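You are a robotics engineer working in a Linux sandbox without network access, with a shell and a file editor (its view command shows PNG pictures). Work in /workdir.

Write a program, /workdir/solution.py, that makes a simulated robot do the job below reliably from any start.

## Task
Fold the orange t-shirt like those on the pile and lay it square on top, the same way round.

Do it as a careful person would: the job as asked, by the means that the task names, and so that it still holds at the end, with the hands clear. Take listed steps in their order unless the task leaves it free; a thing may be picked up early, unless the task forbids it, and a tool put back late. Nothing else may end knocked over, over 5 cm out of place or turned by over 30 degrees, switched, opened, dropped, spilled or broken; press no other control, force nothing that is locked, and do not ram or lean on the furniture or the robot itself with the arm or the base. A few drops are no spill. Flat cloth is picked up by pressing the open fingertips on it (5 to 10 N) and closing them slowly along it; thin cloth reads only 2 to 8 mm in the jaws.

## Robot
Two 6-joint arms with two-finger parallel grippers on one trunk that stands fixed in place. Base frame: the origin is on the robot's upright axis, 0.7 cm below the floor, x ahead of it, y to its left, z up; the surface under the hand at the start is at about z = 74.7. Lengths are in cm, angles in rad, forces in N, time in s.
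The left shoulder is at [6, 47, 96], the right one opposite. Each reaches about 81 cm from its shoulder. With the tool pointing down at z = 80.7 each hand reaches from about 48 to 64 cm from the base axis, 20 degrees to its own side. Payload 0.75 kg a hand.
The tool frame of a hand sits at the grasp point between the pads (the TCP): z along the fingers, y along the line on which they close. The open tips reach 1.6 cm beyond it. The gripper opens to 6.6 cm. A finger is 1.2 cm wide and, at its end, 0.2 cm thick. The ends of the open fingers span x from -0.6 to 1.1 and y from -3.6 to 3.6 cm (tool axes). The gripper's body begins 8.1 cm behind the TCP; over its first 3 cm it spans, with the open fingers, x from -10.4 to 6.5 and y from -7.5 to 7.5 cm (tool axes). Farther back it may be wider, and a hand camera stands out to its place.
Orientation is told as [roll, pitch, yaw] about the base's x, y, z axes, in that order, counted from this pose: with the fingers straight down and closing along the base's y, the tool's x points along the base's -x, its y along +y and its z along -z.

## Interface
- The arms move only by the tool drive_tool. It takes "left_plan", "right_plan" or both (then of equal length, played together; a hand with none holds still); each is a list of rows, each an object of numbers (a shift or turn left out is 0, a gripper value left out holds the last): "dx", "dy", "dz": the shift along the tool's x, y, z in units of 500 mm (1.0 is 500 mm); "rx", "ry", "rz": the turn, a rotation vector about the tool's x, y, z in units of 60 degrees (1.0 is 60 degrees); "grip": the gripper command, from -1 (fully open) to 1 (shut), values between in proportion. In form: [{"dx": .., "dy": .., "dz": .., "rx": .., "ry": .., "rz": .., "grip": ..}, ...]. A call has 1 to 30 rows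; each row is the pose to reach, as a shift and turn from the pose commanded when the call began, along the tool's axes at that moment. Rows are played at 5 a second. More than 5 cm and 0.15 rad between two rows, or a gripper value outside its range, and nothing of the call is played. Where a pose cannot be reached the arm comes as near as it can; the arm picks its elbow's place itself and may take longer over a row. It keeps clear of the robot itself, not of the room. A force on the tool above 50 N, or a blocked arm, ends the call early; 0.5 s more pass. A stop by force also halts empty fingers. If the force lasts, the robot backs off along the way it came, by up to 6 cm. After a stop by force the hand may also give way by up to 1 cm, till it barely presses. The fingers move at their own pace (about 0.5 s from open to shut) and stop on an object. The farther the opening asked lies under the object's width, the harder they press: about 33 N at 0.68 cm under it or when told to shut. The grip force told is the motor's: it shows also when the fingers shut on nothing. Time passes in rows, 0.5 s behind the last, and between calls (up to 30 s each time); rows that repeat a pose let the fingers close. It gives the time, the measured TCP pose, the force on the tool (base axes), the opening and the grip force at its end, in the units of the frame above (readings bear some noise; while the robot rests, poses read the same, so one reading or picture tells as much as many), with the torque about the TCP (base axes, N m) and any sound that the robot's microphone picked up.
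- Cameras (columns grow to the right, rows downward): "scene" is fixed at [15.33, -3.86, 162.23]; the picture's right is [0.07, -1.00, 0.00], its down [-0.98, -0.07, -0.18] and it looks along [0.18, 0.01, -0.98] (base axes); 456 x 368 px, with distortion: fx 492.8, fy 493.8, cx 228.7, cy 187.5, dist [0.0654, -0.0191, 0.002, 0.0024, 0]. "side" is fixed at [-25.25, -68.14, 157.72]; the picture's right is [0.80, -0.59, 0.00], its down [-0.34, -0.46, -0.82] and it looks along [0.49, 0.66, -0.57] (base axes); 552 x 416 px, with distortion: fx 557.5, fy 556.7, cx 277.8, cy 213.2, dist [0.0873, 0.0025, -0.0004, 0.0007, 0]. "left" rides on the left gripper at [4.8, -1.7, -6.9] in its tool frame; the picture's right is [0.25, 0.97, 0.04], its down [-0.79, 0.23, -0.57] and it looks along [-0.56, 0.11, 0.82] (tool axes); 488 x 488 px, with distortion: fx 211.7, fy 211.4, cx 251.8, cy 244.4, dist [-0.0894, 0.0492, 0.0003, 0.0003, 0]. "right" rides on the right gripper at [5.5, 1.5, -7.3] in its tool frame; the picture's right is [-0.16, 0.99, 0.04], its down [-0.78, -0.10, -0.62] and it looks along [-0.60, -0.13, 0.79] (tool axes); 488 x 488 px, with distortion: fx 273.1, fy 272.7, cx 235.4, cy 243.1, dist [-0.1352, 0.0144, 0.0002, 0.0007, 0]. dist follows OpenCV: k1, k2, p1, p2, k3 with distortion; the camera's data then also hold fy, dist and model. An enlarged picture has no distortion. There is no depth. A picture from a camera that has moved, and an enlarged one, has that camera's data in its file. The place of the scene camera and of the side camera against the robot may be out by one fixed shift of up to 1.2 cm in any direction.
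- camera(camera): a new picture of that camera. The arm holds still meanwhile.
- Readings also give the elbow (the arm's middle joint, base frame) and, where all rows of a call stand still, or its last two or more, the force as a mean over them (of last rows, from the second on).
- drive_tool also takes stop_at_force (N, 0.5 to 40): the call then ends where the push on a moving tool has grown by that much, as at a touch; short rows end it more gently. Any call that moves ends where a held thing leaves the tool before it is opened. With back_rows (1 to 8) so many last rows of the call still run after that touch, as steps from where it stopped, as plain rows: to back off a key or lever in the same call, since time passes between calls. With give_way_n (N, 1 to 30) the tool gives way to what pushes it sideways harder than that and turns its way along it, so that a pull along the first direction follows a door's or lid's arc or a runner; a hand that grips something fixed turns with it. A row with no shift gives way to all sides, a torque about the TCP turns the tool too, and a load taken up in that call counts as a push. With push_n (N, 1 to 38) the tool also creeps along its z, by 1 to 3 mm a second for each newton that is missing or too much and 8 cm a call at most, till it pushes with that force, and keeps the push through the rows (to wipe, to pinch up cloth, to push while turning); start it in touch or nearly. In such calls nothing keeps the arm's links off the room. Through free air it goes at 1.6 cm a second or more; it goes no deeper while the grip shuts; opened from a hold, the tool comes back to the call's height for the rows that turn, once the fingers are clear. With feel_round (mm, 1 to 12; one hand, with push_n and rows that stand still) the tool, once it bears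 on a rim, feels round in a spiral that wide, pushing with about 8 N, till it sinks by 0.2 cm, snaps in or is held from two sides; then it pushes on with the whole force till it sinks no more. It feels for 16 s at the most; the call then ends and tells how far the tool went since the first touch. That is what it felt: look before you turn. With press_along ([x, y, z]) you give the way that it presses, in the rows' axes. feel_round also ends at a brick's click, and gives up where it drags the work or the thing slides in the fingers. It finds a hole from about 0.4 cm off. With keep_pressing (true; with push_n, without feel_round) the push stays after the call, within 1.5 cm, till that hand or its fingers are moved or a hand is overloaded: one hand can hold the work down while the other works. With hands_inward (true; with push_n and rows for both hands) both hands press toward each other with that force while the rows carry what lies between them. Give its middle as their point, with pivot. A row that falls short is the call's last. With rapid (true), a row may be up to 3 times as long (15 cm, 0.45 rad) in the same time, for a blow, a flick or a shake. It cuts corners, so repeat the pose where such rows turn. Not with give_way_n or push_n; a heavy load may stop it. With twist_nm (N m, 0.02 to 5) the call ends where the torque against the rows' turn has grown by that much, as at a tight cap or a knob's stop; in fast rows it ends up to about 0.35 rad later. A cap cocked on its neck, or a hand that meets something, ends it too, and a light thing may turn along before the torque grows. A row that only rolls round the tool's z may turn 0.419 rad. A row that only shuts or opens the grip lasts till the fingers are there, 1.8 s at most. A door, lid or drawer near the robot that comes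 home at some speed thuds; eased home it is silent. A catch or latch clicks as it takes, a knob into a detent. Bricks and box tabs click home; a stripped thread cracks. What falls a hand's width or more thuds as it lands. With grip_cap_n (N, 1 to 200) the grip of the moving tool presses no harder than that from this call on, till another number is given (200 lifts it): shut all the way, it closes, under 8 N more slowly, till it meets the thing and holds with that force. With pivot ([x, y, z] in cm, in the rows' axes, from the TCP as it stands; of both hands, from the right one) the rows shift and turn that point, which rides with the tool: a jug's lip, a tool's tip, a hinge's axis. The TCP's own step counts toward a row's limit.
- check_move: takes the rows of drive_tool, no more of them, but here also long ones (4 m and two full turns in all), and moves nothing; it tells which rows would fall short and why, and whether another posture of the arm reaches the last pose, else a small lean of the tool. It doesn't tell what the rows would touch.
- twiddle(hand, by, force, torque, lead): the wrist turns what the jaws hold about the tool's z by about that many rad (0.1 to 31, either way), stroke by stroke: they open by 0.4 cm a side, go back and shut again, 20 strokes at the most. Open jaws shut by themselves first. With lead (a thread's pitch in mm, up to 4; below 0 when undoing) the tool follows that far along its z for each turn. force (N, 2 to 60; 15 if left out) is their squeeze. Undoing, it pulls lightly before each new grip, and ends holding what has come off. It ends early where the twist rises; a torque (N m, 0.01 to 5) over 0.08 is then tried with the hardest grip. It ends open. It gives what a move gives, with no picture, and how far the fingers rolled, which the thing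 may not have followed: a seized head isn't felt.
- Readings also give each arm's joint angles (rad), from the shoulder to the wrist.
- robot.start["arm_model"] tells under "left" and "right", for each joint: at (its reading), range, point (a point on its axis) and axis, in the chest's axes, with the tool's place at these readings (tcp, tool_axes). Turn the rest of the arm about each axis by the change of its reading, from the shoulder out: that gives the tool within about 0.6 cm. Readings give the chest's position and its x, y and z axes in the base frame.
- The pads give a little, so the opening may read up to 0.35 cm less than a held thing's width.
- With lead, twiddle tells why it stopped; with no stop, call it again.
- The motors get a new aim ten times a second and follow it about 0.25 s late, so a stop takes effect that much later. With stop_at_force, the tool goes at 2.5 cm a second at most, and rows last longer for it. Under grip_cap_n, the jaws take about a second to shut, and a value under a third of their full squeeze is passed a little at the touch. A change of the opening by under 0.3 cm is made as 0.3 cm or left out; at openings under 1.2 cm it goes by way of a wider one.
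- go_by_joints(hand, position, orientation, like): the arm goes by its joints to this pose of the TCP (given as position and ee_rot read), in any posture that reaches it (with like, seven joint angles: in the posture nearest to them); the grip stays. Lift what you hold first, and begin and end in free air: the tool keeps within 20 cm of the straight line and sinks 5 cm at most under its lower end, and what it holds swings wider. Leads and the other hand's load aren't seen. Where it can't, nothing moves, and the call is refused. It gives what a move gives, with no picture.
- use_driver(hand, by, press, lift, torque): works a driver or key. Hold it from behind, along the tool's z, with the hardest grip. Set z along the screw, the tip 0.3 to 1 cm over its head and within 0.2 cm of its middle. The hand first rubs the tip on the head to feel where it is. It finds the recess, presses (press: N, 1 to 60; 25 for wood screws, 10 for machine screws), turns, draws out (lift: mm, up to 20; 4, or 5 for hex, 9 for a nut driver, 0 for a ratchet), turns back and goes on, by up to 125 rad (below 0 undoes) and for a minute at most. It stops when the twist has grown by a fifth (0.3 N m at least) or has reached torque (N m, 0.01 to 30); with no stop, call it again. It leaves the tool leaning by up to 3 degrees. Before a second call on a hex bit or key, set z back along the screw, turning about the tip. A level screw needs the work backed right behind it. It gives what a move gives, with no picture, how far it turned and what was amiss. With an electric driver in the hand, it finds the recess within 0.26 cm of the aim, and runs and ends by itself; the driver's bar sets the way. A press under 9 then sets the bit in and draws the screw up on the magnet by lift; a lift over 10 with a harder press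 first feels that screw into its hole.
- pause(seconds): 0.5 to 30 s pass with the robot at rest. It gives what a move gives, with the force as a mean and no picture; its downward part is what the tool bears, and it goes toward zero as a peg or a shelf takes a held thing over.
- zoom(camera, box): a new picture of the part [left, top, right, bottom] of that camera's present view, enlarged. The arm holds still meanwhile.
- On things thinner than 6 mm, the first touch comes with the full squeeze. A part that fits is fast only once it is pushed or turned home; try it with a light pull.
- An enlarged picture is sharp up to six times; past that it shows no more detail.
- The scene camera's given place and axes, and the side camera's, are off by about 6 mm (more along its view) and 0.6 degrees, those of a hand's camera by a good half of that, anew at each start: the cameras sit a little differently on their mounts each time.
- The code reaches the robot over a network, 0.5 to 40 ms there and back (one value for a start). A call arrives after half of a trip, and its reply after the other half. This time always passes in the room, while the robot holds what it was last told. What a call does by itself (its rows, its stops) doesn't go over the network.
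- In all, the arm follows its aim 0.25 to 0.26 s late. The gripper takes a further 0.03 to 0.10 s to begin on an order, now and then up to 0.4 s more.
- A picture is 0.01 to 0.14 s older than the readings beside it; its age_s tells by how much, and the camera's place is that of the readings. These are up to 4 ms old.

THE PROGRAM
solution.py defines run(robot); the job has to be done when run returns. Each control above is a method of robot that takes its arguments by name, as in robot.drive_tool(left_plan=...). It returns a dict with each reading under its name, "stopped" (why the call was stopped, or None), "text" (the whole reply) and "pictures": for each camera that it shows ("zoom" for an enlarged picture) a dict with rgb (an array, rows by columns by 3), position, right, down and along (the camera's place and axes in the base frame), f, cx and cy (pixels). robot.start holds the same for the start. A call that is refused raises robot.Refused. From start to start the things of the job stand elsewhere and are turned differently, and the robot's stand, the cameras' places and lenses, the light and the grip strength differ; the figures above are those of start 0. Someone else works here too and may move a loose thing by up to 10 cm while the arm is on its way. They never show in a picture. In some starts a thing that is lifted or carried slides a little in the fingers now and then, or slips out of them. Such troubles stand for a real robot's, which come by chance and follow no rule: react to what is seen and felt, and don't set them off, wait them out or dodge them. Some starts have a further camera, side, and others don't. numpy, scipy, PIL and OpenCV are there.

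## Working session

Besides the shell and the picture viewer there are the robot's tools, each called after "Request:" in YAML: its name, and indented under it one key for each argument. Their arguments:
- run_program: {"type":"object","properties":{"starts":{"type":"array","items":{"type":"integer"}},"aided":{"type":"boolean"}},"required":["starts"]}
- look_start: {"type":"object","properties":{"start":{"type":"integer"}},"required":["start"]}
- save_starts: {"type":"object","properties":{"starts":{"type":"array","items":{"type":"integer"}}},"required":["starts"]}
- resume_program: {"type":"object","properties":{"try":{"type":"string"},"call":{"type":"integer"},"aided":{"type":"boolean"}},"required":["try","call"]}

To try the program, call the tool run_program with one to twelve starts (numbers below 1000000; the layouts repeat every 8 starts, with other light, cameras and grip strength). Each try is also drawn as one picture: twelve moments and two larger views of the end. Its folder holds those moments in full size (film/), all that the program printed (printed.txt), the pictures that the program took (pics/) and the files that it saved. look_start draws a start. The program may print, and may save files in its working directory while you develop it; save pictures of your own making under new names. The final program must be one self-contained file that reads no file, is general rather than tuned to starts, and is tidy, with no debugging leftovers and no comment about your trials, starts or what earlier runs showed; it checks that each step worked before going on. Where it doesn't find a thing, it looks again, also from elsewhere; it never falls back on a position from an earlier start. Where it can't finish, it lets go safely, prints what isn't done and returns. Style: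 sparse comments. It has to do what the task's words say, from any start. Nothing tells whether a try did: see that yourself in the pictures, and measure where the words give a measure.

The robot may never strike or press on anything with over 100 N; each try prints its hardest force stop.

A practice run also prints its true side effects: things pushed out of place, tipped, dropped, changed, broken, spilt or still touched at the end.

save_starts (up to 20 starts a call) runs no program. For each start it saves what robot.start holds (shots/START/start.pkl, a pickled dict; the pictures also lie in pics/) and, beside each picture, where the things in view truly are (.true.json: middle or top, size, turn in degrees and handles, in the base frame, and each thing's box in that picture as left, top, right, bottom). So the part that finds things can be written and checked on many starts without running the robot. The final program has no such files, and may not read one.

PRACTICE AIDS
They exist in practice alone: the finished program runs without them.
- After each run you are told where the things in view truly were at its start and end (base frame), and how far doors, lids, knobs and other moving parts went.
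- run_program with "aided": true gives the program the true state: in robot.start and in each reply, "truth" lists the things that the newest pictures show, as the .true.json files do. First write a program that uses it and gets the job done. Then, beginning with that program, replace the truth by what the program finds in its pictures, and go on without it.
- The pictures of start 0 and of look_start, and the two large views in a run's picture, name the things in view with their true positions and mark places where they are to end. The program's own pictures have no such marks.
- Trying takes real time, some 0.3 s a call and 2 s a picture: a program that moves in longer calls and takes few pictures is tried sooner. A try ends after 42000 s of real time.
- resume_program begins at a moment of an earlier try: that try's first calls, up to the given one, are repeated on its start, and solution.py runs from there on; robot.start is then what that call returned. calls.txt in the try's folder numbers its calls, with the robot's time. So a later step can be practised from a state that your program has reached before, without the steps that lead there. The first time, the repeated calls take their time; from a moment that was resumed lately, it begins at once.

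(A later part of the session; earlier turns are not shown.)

View /workdir/m.png

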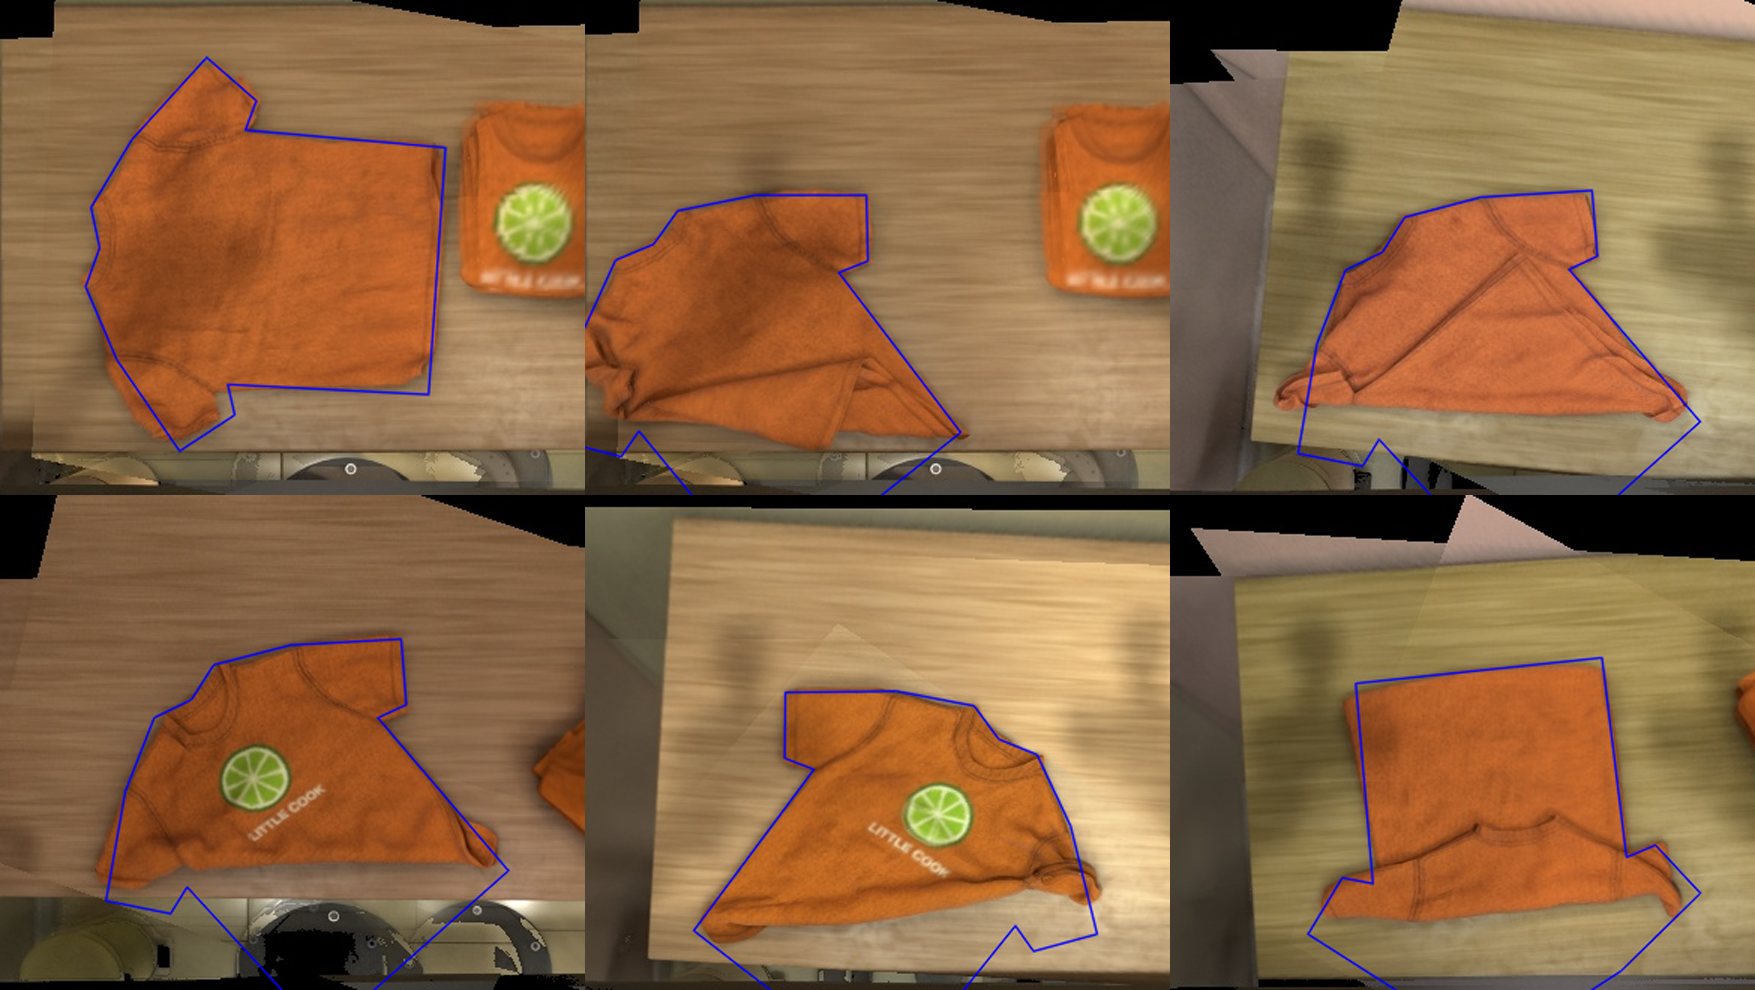

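```bash
cd /workdir; ls; ls dev; ls runs | head -80; wc -l dev/*.py
```

```text
dev
m.png
m_left.png
m_right.png
m_side.png
pics
runs
shots
solution.py
start0
base0.py
build.sh
exp1.py
job.py
mock.py
mont.py
motion.py
off.py
scene.py
shirt.py
t_cache.py
t_cal.py
t_col.py
t_mock.py
t_sift.py
t_tpl.py
util.py
vision.py
003_start0
004_start1
004_start2
004_start3
004_start5
005_start0
005_start1
005_start2
005_start3
005_start4
005_start5
005_start6
005_start7
006_start1
006_start10
006_start11
006_start12
006_start14
006_start15
006_start2
006_start4
006_start5
006_start8
007_start16
007_start17
007_start18
007_start19
007_start20
007_start21
007_start22
007_start23
007_start24
007_start25
007_start26
007_start27
   39 dev/base0.py
   46 dev/exp1.py
  192 dev/job.py
   70 dev/mock.py
   18 dev/mont.py
  191 dev/motion.py
   26 dev/off.py
  159 dev/scene.py
   40 dev/shirt.py
   16 dev/t_cache.py
   38 dev/t_cal.py
   27 dev/t_col.py
   12 dev/t_mock.py
   34 dev/t_sift.py
   11 dev/t_tpl.py
   24 dev/util.py
  216 dev/vision.py
 1159 total
```

```bash
cd /workdir/dev; cat build.sh; cat motion.py
```

```text
#!/bin/bash
cd /workdir/dev
for f in "$@"; do cat $f.py; echo; echo; done > ../solution.py
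python3 -m py_compile ../solution.py && wc -l ../solution.py; rm -rf ../__pycache__
import time, pickle  #D
import cv2
import numpy as np
from scipy import ndimage
from scipy.optimize import least_squares
from scipy.spatial.transform import Rotation as Rot

DOWN = np.diag([-1., 1., -1.])
UP = np.array([0., 0., 1.])
OPEN, SHUT = -1., 1.
HAND_LENGTH, ARM_REACH, TIP, JAWS = 20., 59.3, 1.6, 6.6
BODY = np.array([[x, y, z] for x in (-10.4, 6.5) for y in (-7.5, 7.5) for z in (-8.1, -11.1)])
LOG = open('log.txt', 'w')  #D
def log(*a): print(*a, file=LOG, flush=True)  #D
np.set_printoptions(precision=2, suppress=True, linewidth=200)  #D


def unit(v):
    v = np.asarray(v, float)
    return v / max(np.linalg.norm(v), 1e-9)


def distance(a, b):
    return np.linalg.norm(np.subtract(a, b), axis=-1)


def heading(v):
    return np.arctan2(v[1], v[0])


def wrap(a, period=2 * np.pi):
    return (a + period / 2) % period - period / 2


def turn(vector):
    return Rot.from_rotvec(vector).as_matrix()


def at(xy, z):
    return np.array([xy[0], xy[1], z], float)


def upright(yaw, tilt=0):
    """The fingers down, closing across the heading yaw, and tilted towards that heading."""
    return turn(yaw * UP) @ turn([0, -tilt, 0]) @ DOWN


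def opening(gap):
    return 1 - 2 * gap / JAWS


class Hand:
    def __init__(self, name, start):
        self.name = name
        self.side = 1 if name == 'left' else -1
        self.shoulder = np.array(start['chest position']) + start['arm_model'][name]['point'][1]
        self.grip = OPEN
        self.read(start)
        self.pos, self.rot = self.seen_pos, self.seen_rot
        self.adrift = True

    def read(self, reply):
        self.seen_pos = np.array(reply[self.name + '_position'], float)
        self.seen_rot = Rot.from_euler('xyz', reply[self.name + '_ee_rot']).as_matrix() @ DOWN
        self.gap = reply[self.name + '_finger_gap']
        self.force = np.array(reply[self.name + '_contact_force'], float)

    @property
    def yaw(self):
        return heading(self.rot[:, 1]) - np.pi / 2

    @property
    def lag(self):
        return self.pos - self.seen_pos

    def outward(self, pos):
        return heading(np.asarray(pos)[:2] - self.shoulder[:2])

    def stretch(self, pos, rot):
        """Distance of the wrist from the shoulder, more where the upper arm would sink too low."""
        wrist = pos - HAND_LENGTH * rot[..., 2] - self.shoulder
        length = np.linalg.norm(wrist, axis=-1)
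        rise = np.arcsin(wrist[..., 2] / length) + np.arccos(np.minimum(length / 60, 1))
        return np.maximum(length, ARM_REACH + 10 * (.13 - rise))

    def reaching(self, pos, rot):
        """rot, leaned away from the shoulder as far as is needed to reach pos."""
        if self.stretch(pos, rot) <= ARM_REACH:
            return rot
        a = self.outward(pos)
        options = Rot.from_rotvec(np.outer(np.arange(0, 2, .02), [np.sin(a), -np.cos(a), 0])).as_matrix() @ rot
        return options[np.argmin(np.maximum(self.stretch(pos, options), ARM_REACH))]

    def pinching(self, spot, closing):
        """Orientation that sets both fingertips on spot, closing along that heading as nearly as reach allows."""
        out = self.outward(spot)
        off = wrap(closing + np.pi / 2 - out, np.pi)
        for share in (1, .8, .6, .4, .2, 0):
            for tilt in np.arange(0, .4 if share > .5 else .66, .02):
                rot = upright(out + share * off, tilt)
                if self.stretch(spot - TIP * rot[:, 2], rot) <= ARM_REACH - .5:
                    return rot

    def spare(self, xy):
        """How far xy lies inside the ring on the table where this hand can pinch."""
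        return np.minimum(70 - distance(xy, self.shoulder[:2]), np.asarray(xy)[..., 0] - 25)


class Rig:
    def __init__(self, robot):
        self.robot = robot
        self.hands = self.left, self.right = Hand('left', robot.start), Hand('right', robot.start)
        self.last = robot.start
        self.floor = -np.inf

    def note(self, reply):
        self.last = reply
        for hand in self.hands:
            hand.read(reply)

    def clear_of_table(self, pos, rot, grip):
        half = JAWS * (1 - grip) / 4 + .3
        tips = np.array([[0, half, TIP], [0, -half, TIP]])
        lowest = pos[2] + min((tips @ rot[2]).min(), (BODY @ rot[2]).min() - 1.5)
        return pos + max(0, self.floor - lowest) * UP, rot, grip

    def play(self, paths, **options):
        """Drive through rows of (pos, rot, grip); False if the robot stopped on the way."""
        for first in range(0, len(next(iter(paths.values()))), 30):
            plans, ends = {}, {}
            for hand, path in paths.items():
                rows = plans[hand.name + '_plan'] = []
                for pose in path[first:first + 30]:
                    pos, rot, grip = ends[hand] = self.clear_of_table(*pose)
                    shift = hand.rot.T @ (pos - hand.pos) / 50
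                    spin = Rot.from_matrix(hand.rot.T @ rot).as_rotvec() / (np.pi / 3)
                    rows.append(dict(zip(('dx', 'dy', 'dz', 'rx', 'ry', 'rz', 'grip'), map(float, [*shift, *spin, grip]))))
            t = time.time()  #D
            self.note(self.robot.drive_tool(**plans, **options))
            stopped = self.last['stopped'] or 'out of reach' in self.last['text']
            for hand in paths:
                hand.pos, hand.rot, hand.grip = ends[hand]
                if stopped:
                    hand.pos, hand.rot, hand.adrift = hand.seen_pos, hand.seen_rot, True
                log('  %s t%.1f (%.0fs) cmd %s err %s F %s gap %.2f %s' % (hand.name[0], self.last['clock'], time.time() - t, hand.pos.round(1), -hand.lag.round(1), hand.force, hand.gap, options or ''))  #D
            extra = [l for l in self.last['text'].split('\n') if not l.startswith(('left_', 'right_', 'clock', 'chest', 'left joints', 'right joints')) and 'stops so far' not in l]  #D
            if extra or self.last['stopped']: log('  !', self.last['stopped'], extra)  #D
            if stopped:
                return False
        return True

    def move(self, routes, step=4.4, rest=0, **options):
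        """routes: for each hand a list of (pos, rot[, grip]), None for as before; legs of both hands run in step."""
        paths = {hand: [] for hand in routes}
        state = {hand: (hand.pos, hand.rot, hand.grip) for hand in routes}
        for leg in zip(*routes.values()):
            goals = {}
            for hand, (pos, rot, *grip) in zip(routes, leg):
                pos = state[hand][0] if pos is None else np.asarray(pos, float)
                goals[hand] = pos, hand.reaching(pos, state[hand][1] if rot is None else rot), grip[0] if grip else state[hand][2]
            count = max(1, *(int(np.ceil(distance(goals[h][0], state[h][0]) / step)) for h in routes))
            while True:
                legs = {hand: self.between(hand, state[hand], goals[hand], count) for hand in routes}
                if count > 90 or all(self.smooth([state[h], *legs[h]]) for h in routes):
                    break
                count += 1 + count // 15
            for hand in routes:
                paths[hand] += legs[hand]
                state[hand] = legs[hand][-1]
        return self.play({hand: paths[hand] + [state[hand]] * rest for hand in routes}, **options)

    def between(self, hand, a, b, count):
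        spin = Rot.from_matrix(b[1] @ a[1].T).as_rotvec()
        poses = []
        for t in np.arange(1, count + 1) / count:
            pos, rot = a[0] + t * (b[0] - a[0]), turn(t * spin) @ a[1]
            if hand.stretch(pos, rot) > ARM_REACH + .3:
                rot = hand.reaching(pos, rot)
            poses.append(self.clear_of_table(pos, rot, a[2] + t * (b[2] - a[2])))
        return poses

    @staticmethod
    def smooth(poses):
        return all(Rot.from_matrix(a[1].T @ b[1]).magnitude() < .147 and distance(a[0], b[0]) < 4.9 for a, b in zip(poses, poses[1:]))

    def settle(self, hand):
        """Make the commanded pose known again after a stop or a push."""
        if hand.adrift:
            angles = Rot.from_matrix(hand.rot @ DOWN.T).as_euler('xyz')
            self.note(self.robot.go_by_joints(hand=hand.name, position=hand.pos.tolist(), orientation=angles.tolist()))
            hand.adrift = False
```

```bash
cd /workdir/dev; cat vision.py; cat scene.py; cat shirt.py
```

```text
SCALE = 5
X_MAX, X_MIN, Y_MAX, Y_MIN = 88, 12, 64, -72
GRID = np.stack(np.meshgrid(X_MAX - np.arange((X_MAX - X_MIN) * SCALE) / SCALE,
                            Y_MAX - np.arange((Y_MAX - Y_MIN) * SCALE) / SCALE, indexing='ij'), -1).astype('f4')


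def to_world(pixels):
    return np.array([X_MAX, Y_MAX]) - np.asarray(pixels, float)[..., ::-1] / SCALE


def to_pixels(xy):
    return ((np.array([X_MAX, Y_MAX]) - np.asarray(xy, float)) * SCALE)[..., ::-1]


def sample(image, xy):
    p = to_pixels(xy)
    return ndimage.map_coordinates(image, [np.atleast_1d(p[..., 1]), np.atleast_1d(p[..., 0])], order=1, mode='nearest')


def disc(radius):
    size = 2 * int(round(radius * SCALE)) + 1
    return cv2.getStructuringElement(cv2.MORPH_ELLIPSE, (size, size))


def morph(mask, operation, radius):
    return cv2.morphologyEx(mask.astype('u1'), operation, disc(radius)) > 0


def blur(image, cm):
    return cv2.GaussianBlur(image.astype('f4'), (0, 0), cm * SCALE)


def polygon(points):
    image = np.zeros(GRID.shape[:2], 'u1')
    cv2.fillPoly(image, [np.round(to_pixels(points) * 16).astype('i4')], 1, shift=4)
    return image > 0


def blobs(mask, least):
    labels, count = ndimage.label(mask)
    sizes = np.bincount(labels.ravel(), minlength=count + 1)
    return [labels == i for i in np.argsort(-sizes) if i and sizes[i] >= least * SCALE ** 2]


def area(mask):
    return mask.sum() / SCALE ** 2


def outline(mask):
    contour = max(cv2.findContours(mask.astype('u1'), cv2.RETR_EXTERNAL, cv2.CHAIN_APPROX_NONE)[0], key=len)
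    return to_world(contour[:, 0])


class View:
    """Enlarged pictures from one camera place, with the correction of that place."""

    def __init__(self, tiles, tool=None):
        self.tiles, self.tool = tiles, tool
        self.origin = np.array(tiles[0]['position'], float)
        self.pivot = self.origin if tool is None else tool[0]
        self.spread = np.repeat([.012, .9] if tool is None else [.07, .4], 3)
        self.error = np.zeros(6)

    def place(self, error=None):
        error = self.error if error is None else error
        spin = turn(error[:3])
        return self.pivot + spin @ (self.origin - self.pivot) + error[3:], spin

    def ground(self, rays, z, error=None):
        centre, spin = self.place(error)
        rays = rays @ spin.T
        return centre[:2] + rays[:, :2] * (z - centre[2]) / rays[:, 2:]

    def rays(self, xy, z, error=None):
        centre, spin = self.place(error)
        return (np.column_stack([xy, np.full(len(xy), z)]) - centre) @ spin

    def flat(self, z):
        """The picture laid onto the level z, and where it shows that level."""
        rays = self.rays(GRID.reshape(-1, 2), z).astype('f4')
        free = np.ones(len(rays), bool)
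        if self.tool is not None:
            pos, rot = self.tool
            fingers = np.cross(rot[:, 1], pos + rot @ [1.5, 0, TIP + .2] - self.origin)
            free = rays @ fingers * (rot[:, 0] @ fingers) > 0
        total, weight = np.zeros((*GRID.shape[:2], 3), 'f4'), np.zeros(GRID.shape[:2], 'f4')
        for tile in self.tiles:
            depth = np.maximum(rays @ np.float32(tile['along']), 1e-3)
            u = (rays @ np.float32(tile['right']) / depth * tile['f'] + tile['cx']).reshape(weight.shape).astype('f4')
            v = (rays @ np.float32(tile['down']) / depth * tile['f'] + tile['cy']).reshape(weight.shape).astype('f4')
            rows, columns = tile['rgb'].shape[:2]
            inside = np.clip(np.minimum(np.minimum(u, columns - 1 - u), np.minimum(v, rows - 1 - v)) - 1, 0, 30)
            rgb = cv2.remap(cv2.GaussianBlur(tile['rgb'], (0, 0), .6), u, v, cv2.INTER_LINEAR).astype('f4')
            inside *= free.reshape(weight.shape) & (rgb.max(2) > 2)
            shared = (inside > 0) & (weight > 0)
            if shared.sum() > 200:
                rgb *= total[shared].sum(0) / (rgb[shared] * weight[shared, None]).sum(0)
            total += rgb * inside[..., None]
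            weight += inside
        return total / np.maximum(weight, 1e-6)[..., None], weight > 0

    def find_grain(self, z):
        rgb, seen = self.flat(z)
        seen = seen & (rgb.max(2) > 40)
        red = chroma(rgb)[..., 0]
        bare = morph(seen & (abs(red - np.median(red[seen])) < .17), cv2.MORPH_ERODE, .8)

        def mean(image, cm):
            return blur(image * bare, cm) / (blur(bare, cm) + 1e-4)
        grey = np.log(rgb.mean(2) + 4)
        grain = (mean(grey, .16) - mean(grey, .8)) * bare
        self.grain, self.bare, self.rgb = grain / np.sqrt(mean(grain ** 2, 2.4) + 1e-5), bare, rgb

    def classify(self, z, table):
        """Which parts of the level z show cloth, the print's green, or bare table."""
        self.rgb, seen = self.flat(z)
        self.seen = seen = morph(seen, cv2.MORPH_ERODE, .4)
        tint, light = chroma(self.rgb), self.rgb.max(2)
        sample = seen & table & (light > 40)
        if area(sample) < 50:
            self.cloth = self.green = self.clear = sample & False
            return
        wood = sample & (tint[..., 0] < np.percentile(tint[sample, 0], 25) + .12)
        self.green = seen & (tint[..., 0] < min(np.median(tint[wood, 0]) - .17, .02)) & (tint[..., 1] > .2) & (light > 40)
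        tint -= np.median(tint[wood], 0)
        red = sample & (tint[..., 0] > .25)
        orange = np.median(tint[red], 0) if area(red) > 30 else np.array([.4, .4])
        weights = orange * [1, .25]
        share = tint @ (weights / (weights @ orange))
        cloth = morph(seen & (share > .55) & (tint[..., 0] > .12), cv2.MORPH_OPEN, .2)
        self.green = morph(morph(self.green, cv2.MORPH_CLOSE, .6), cv2.MORPH_OPEN, .4) & morph(cloth, cv2.MORPH_DILATE, 5)
        self.cloth = ndimage.binary_fill_holes(morph(cloth | self.green, cv2.MORPH_CLOSE, .3))
        self.clear = seen & ~self.cloth & (abs(share) < .55) & (light > .35 * np.median(light[wood]))

    def features(self):
        image = np.clip(128 + 45 * self.grain, 0, 255).astype('u1')
        points, looks = cv2.SIFT_create(contrastThreshold=.02, edgeThreshold=30).detectAndCompute(image, self.bare.astype('u1'))
        return to_world(np.reshape([p.pt for p in points], (-1, 2)) - .25), looks


def match_features(a, b):
    """Rough pairs of table points, found however far the views are off."""
    (spots_a, looks_a), (spots_b, looks_b) = a, b
    if min(len(spots_a), len(spots_b)) < 10:
        return np.zeros((0, 2, 2))
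    pairs = np.reshape([(spots_a[m.queryIdx], spots_b[m.trainIdx]) for m, n in cv2.BFMatcher().knnMatch(looks_a, looks_b, k=2)
                        if m.distance < .85 * n.distance], (-1, 2, 2))
    pairs = pairs[np.linalg.norm(pairs[:, 0] - pairs[:, 1], axis=1) < 16]
    if len(pairs) < 12:
        return pairs[:0]
    good = cv2.findHomography(pairs[:, 0], pairs[:, 1], cv2.RANSAC, .45)[1]
    return pairs[good[:, 0] > 0] if good is not None and good.sum() >= 12 else pairs[:0]


def match_patches(a, b, reach):
    """Exact pairs of table points in two views that agree to within reach."""
    h, w, r = 12, 20, int(reach * SCALE)
    shared = cv2.blur((a.bare & b.bare).astype('f4'), (2 * w + 1, 2 * h + 1))
    pairs = []
    for row in range(h + r, shared.shape[0] - h - r, 16):
        for column in range(w + r, shared.shape[1] - w - r, 24):
            if shared[row, column] < .9:
                continue
            score = cv2.matchTemplate(b.grain[row - h - r:row + h + r + 1, column - w - r:column + w + r + 1],
                                      a.grain[row - h:row + h + 1, column - w:column + w + 1], cv2.TM_CCOEFF_NORMED)
            _, best, _, (u, v) = cv2.minMaxLoc(score)
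            if best < .65 or not (0 < u < 2 * r and 0 < v < 2 * r):
                continue
            n = score[v - 1:v + 2, u - 1:u + 2]
            mixed = (n[2, 2] + n[0, 0] - n[0, 2] - n[2, 0]) / 4
            bend = np.array([[n[1, 0] + n[1, 2] - 2 * best, mixed], [mixed, n[0, 1] + n[2, 1] - 2 * best]])
            if np.linalg.det(bend) > 1e-5:
                fine = np.linalg.solve(bend, [(n[1, 0] - n[1, 2]) / 2, (n[0, 1] - n[2, 1]) / 2])
                pairs.append(to_world([[column, row], np.array([column + u - r, row + v - r]) + fine]))
    return np.reshape(pairs, (-1, 2, 2))


def adjust(free, links, z, z_spread, noise):
    """Correct the free views' places and the table's height so that paired points coincide."""
    links = [(a, b, a.rays(pairs[:, 0], z), b.rays(pairs[:, 1], z)) for a, b, pairs in links if len(pairs) >= 3]
    if not links:
        return z

    def residuals(x):
        errors = {v: x[6 * i:6 * i + 6] for i, v in enumerate(free)}
        gaps = []
        for a, b, rays_a, rays_b in links:
            rays = b.rays(a.ground(rays_a, x[-1], errors.get(a)), x[-1], errors.get(b))
            gaps.append((rays * rays_b[:, 2:] / rays[:, 2:] - rays_b)[:, :2])
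        gaps = np.concatenate(gaps) / [noise, 3 * noise]
        gaps /= np.sqrt(1 + soft * np.sum(gaps ** 2, axis=1, keepdims=True) ** power)
        return np.concatenate([gaps.ravel(), *[errors[v] / v.spread for v in free], [(x[-1] - z) / z_spread]])
    x = np.concatenate([*[v.error for v in free], [z]])
    for soft, power in ((1, .5), (.25, .9)):
        x = least_squares(residuals, x, x_scale='jac', max_nfev=20, ftol=1e-4).x
    for i, v in enumerate(free):
        v.error = x[6 * i:6 * i + 6]
    return x[-1]


def register(free, known, z, z_spread, rough=True):
    """Bring views into line with each other and with known ones; gives the table's height and the matched points."""
    couples = [(a, b) for i, a in enumerate(free) for b in known + free[:i]]
    for view in free:
        view.find_grain(z)
    if rough:
        found = {view: view.features() for view in known + free}
        adjust(free, [(a, b, match_features(found[a], found[b])) for a, b in couples], z, z_spread, .2)
    for reach, noise in ((2.5, .1), (1.2, .05)):
        for view in free:
            view.find_grain(z)
        links = [(a, b, match_patches(a, b, reach)) for a, b in couples]
        z = adjust(free, links, z, z_spread, noise)
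    for view in free:
        view.find_grain(z)
    return z, links
PRINT_OFFSET = 3.6


def chroma(rgb):
    logs = np.log(blur(rgb, .15) + 4)
    return logs[..., :2] - logs[..., 1:]


def frame(angle):
    return np.array([[np.cos(angle), np.sin(angle)], [-np.sin(angle), np.cos(angle)]])


def middle(mask):
    return GRID[mask].mean(0).astype(float)


def hull(points):
    return cv2.convexHull(np.float32(points))[:, 0].astype(float)


def depth_inside(corners, points):
    """How far points lie inside a convex polygon (negative: outside)."""
    edges = np.roll(corners, -1, 0) - corners
    normals = edges[:, ::-1] * [-1, 1] / np.linalg.norm(edges, axis=1, keepdims=True)
    normals *= np.sign(np.sum(normals * (corners.mean(0) - corners), axis=1, keepdims=True))
    return (np.asarray(points) @ normals.T - np.sum(normals * corners, axis=1)).min(-1)


def find_table(views, spots):
    """Corners of the table: its grain is alike in all views only as far as its top goes."""
    agree, weight = np.zeros((2, *GRID.shape[:2]), 'f4')
    for i, a in enumerate(views):
        for b in views[:i]:
            agree += a.grain * b.grain
            weight += (a.grain ** 2 + b.grain ** 2) / 2 * (a.bare & b.bare)
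    inner = polygon(hull(spots))
    slopes = np.concatenate([np.stack(np.gradient(v.grain), -1)[inner & v.bare] for v in views])
    axes = frame(wrap(heading(np.linalg.eigh(slopes.T @ slopes)[1][:, 1]), np.pi / 2))
    local, held = GRID @ axes.T, spots @ axes.T
    low, high = np.percentile(held, [8, 92], axis=0)
    steps = sum(np.linalg.norm(np.gradient(blur(np.log(v.rgb + 4), .3), axis=(0, 1)), axis=(0, 3)) * morph(v.rgb.max(2) > 0, cv2.MORPH_ERODE, 1.2)
                for v in views)
    limits = np.zeros((2, 2))
    for k in (0, 1):
        band = (local[..., 1 - k] > low[1 - k]) & (local[..., 1 - k] < high[1 - k])
        for j, (sign, begin) in enumerate(((-1, low[k]), (1, high[k]))):
            bins = np.floor(2 * sign * (local[..., k] - begin)).astype(int) + 8
            use = band & (bins >= 0)
            a, w, step = (np.convolve(np.bincount(bins[use], v[use], 400), np.ones(3), 'same') for v in (agree, weight, steps))
            end = 8 + np.argmax(((a < .3 * w) | (w < 20))[8:])
            limits[j, k] = begin + sign * (end - 15.5 + np.argmax(step[end - 8:end + 8])) / 2
    return np.array([[limits[i, 0], limits[j, 1]] for i, j in ((0, 0), (1, 0), (1, 1), (0, 1))]) @ axes


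class Block:
    """A stack of folded cloth as an upright box; angle is the heading of its collar end."""

    def __init__(self, centre, angle, length, width, height):
        self.centre, self.angle = np.array(centre, float), angle
        self.length, self.width, self.height = length, width, height
        self.axes = frame(angle)

    def corners(self, margin=0):
        half = np.array([self.length, self.width]) / 2 + margin
        return self.centre + np.array([[1, 1], [-1, 1], [-1, -1], [1, -1]]) * half @ self.axes

    def shadow(self, view, z, margin=0):
        """The part of the table that the block hides from a view."""
        eye, corners = view.place()[0], self.corners(margin)
        return hull([*corners, *(eye[:2] + (corners - eye[:2]) * (eye[2] - z) / (eye[2] - z - self.height - margin))])


def rim(view, mask):
    """Points where mask borders on bare table in a view."""
    edge = morph(mask, cv2.MORPH_DILATE, .2) & ~mask
    return GRID[edge & view.clear][::2].astype(float)


def fit_block(views, z, guess, spread, reach=3.5):
    """The block whose outline suits all views best, and the share of the outline that lies on it."""
    start = np.array([*guess.centre, guess.angle, guess.length, guess.width, guess.height])
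    x = start
    for reach, noise in ((reach, 1.), (2., .3)):
        rims = []
        for view in views:
            points = rim(view, view.cloth)
            rims.append(points[depth_inside(Block(x[:2], *x[2:]).shadow(view, z), points) > -reach])

        def gaps(x):
            block = Block(x[:2], *x[2:])
            return np.concatenate([depth_inside(block.shadow(v, z), points) + .1 for v, points in zip(views, rims)])

        def residuals(x):
            g = gaps(x) / noise
            return np.concatenate([.3 * g / (1 + g ** 2) ** .4, (x - start) / spread])
        x = least_squares(residuals, x, diff_step=1e-3, x_scale=[1, 1, .1, 1, 1, 1], max_nfev=25).x
    g = gaps(x)
    return Block(x[:2], *x[2:]), np.sum(abs(g) < .7) / (len(g) + 20)


def limes(view, z, height):
    """Middles and radii of the whole, round green prints that a view shows, taken to lie at height."""
    eye, found = view.place()[0], []
    shrink = (eye[2] - z - height) / (eye[2] - z)
    for blob in blobs(ndimage.binary_fill_holes(view.green), 25):
        centre, radius = cv2.minEnclosingCircle(np.float32(outline(blob)))
        if area(blob) > .78 * np.pi * radius ** 2 and view.seen[morph(blob, cv2.MORPH_DILATE, .4)].all():
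            found.append((eye[:2] + (middle(blob) - eye[:2]) * shrink, np.sqrt(area(blob) / np.pi) * shrink))
    return found


def find_block(views, z, like, near=None):
    """A folded shirt of about the size `like`, found by its print; None if no view shows one."""
    inside = np.any([v.cloth for v in views], 0) & ~np.any([v.clear for v in views], 0)
    spots, best = [], (None, .4)
    for lime, radius in (found for view in views for found in limes(view, z, like.height)):
        if any(distance(lime, s) < 3 for s in spots) or (near is not None and distance(lime, near) > 18):
            continue
        spots.append(lime)

        def placed(angle):
            return Block(lime + PRINT_OFFSET * frame(angle)[0], angle, like.length, like.width, like.height)

        def cover(block):
            return 2 * inside[polygon(block.corners())].mean() - inside[polygon(block.corners(2))].mean()
        block = fit_block(views, z, max(map(placed, np.arange(0, 2 * np.pi, .1)), key=cover), [5, 5, .5, 2, 2, 1])[0]
        angle = block.angle + np.pi / 2 * np.round(wrap(heading(block.centre - lime) - block.angle) / (np.pi / 2))
        guess = Block(block.centre, wrap(angle), like.length, like.width, like.height)
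        block, quality = fit_block(views, z, guess, [5, 5, .5, 1, 1, .5])
        block.lime = lime
        if quality > best[1]:
            best = block, quality
    return best[0]


class Sight:
    """What one round of views shows of the shirt."""

    def __init__(self, views, z, table, pile):
        self.views = views
        free = [v.seen & ~polygon(pile.shadow(v, z, .8)) for v in views]
        cloth = np.any([v.cloth & f for v, f in zip(views, free)], 0) & ~np.any([v.clear for v in views], 0)
        parts = [b for b in blobs(morph(morph(cloth, cv2.MORPH_CLOSE, .4), cv2.MORPH_OPEN, .3), 15) if area(b & table) > 15]
        self.mask = ndimage.binary_fill_holes(parts[0]) if parts else cloth & False
        self.green = np.any([v.green & f for v, f in zip(views, free)], 0) & self.mask
        self.area = area(self.mask)
        self.depth = blur(ndimage.distance_transform_edt(self.mask) - ndimage.distance_transform_edt(~self.mask), .3) / SCALE

    def inward(self, xy, radius=3):
        """Direction into the cloth at a point of its outline, and the share of the surroundings that it fills."""
        around = distance(GRID, xy) < radius
        return unit(middle(around & self.mask) - xy), self.mask[around].mean()

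    def tips(self):
        """Corners of the outline, the sharpest first."""
        points = outline(self.mask)
        filled = sample(cv2.filter2D(self.mask.astype('f4'), -1, disc(3) / disc(3).sum()), points)
        peaks = np.flatnonzero(filled <= ndimage.minimum_filter1d(filled, 6 * SCALE, mode='wrap'))
        return points[peaks[np.argsort(filled[peaks])]]
# Half of the flat shirt: along (from the neck towards the collar's side) and across.
NAPE, NECK, SHOULDER, CUFF, UNDERCUFF, ARMPIT, HEM, HEM_MIDDLE = HALF = np.array(
    [[-1.5, 0], [0, 5.3], [-4.8, 14.7], [-14, 26.3], [-21, 21], [-19.8, 17], [-46.6, 16.5], [-46.6, 0]])


class Pose:
    """Where the shirt lies: its neck, and the heading from the hem to the neck."""

    def __init__(self, x, y, angle):
        self.origin, self.angle, self.axes = np.array([x, y]), angle, frame(angle)

    def world(self, points):
        return self.origin + np.asarray(points) @ self.axes

    def local(self, points):
        return (np.asarray(points) - self.origin) @ self.axes.T


def along(corners, side=1):
    """Points one centimetre apart on a run of the half outline, each with its outward normal."""
    rows = []
    for a, b in zip(corners, corners[1:]):
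        count = max(1, int(round(distance(a, b))))
        rows += [[a + (b - a) * (i + .5) / count, unit(b - a)[::-1] * [1, -1]] for i in range(count)]
    return np.array(rows) * [1, side]


def misfit(sight, pose, marks):
    """Distance of each mark from the outline, the more where the outline faces another way."""
    points, normals = pose.world(marks[:, 0]), marks[:, 1] @ pose.axes
    facing = (sample(sight.depth, points - normals) - sample(sight.depth, points + normals)) / 2
    return np.hypot(sample(sight.depth, points), 2 * (1 - facing))


def refine(sight, pose, marks):
    x = [*pose.origin, pose.angle]
    for noise in (2, .8):
        x = least_squares(lambda x: sample(sight.depth, Pose(*x).world(marks[:, 0])), x, loss='cauchy', f_scale=noise,
                          x_scale=[1, 1, .04], diff_step=1e-3, max_nfev=30).x
    return Pose(*x)
```

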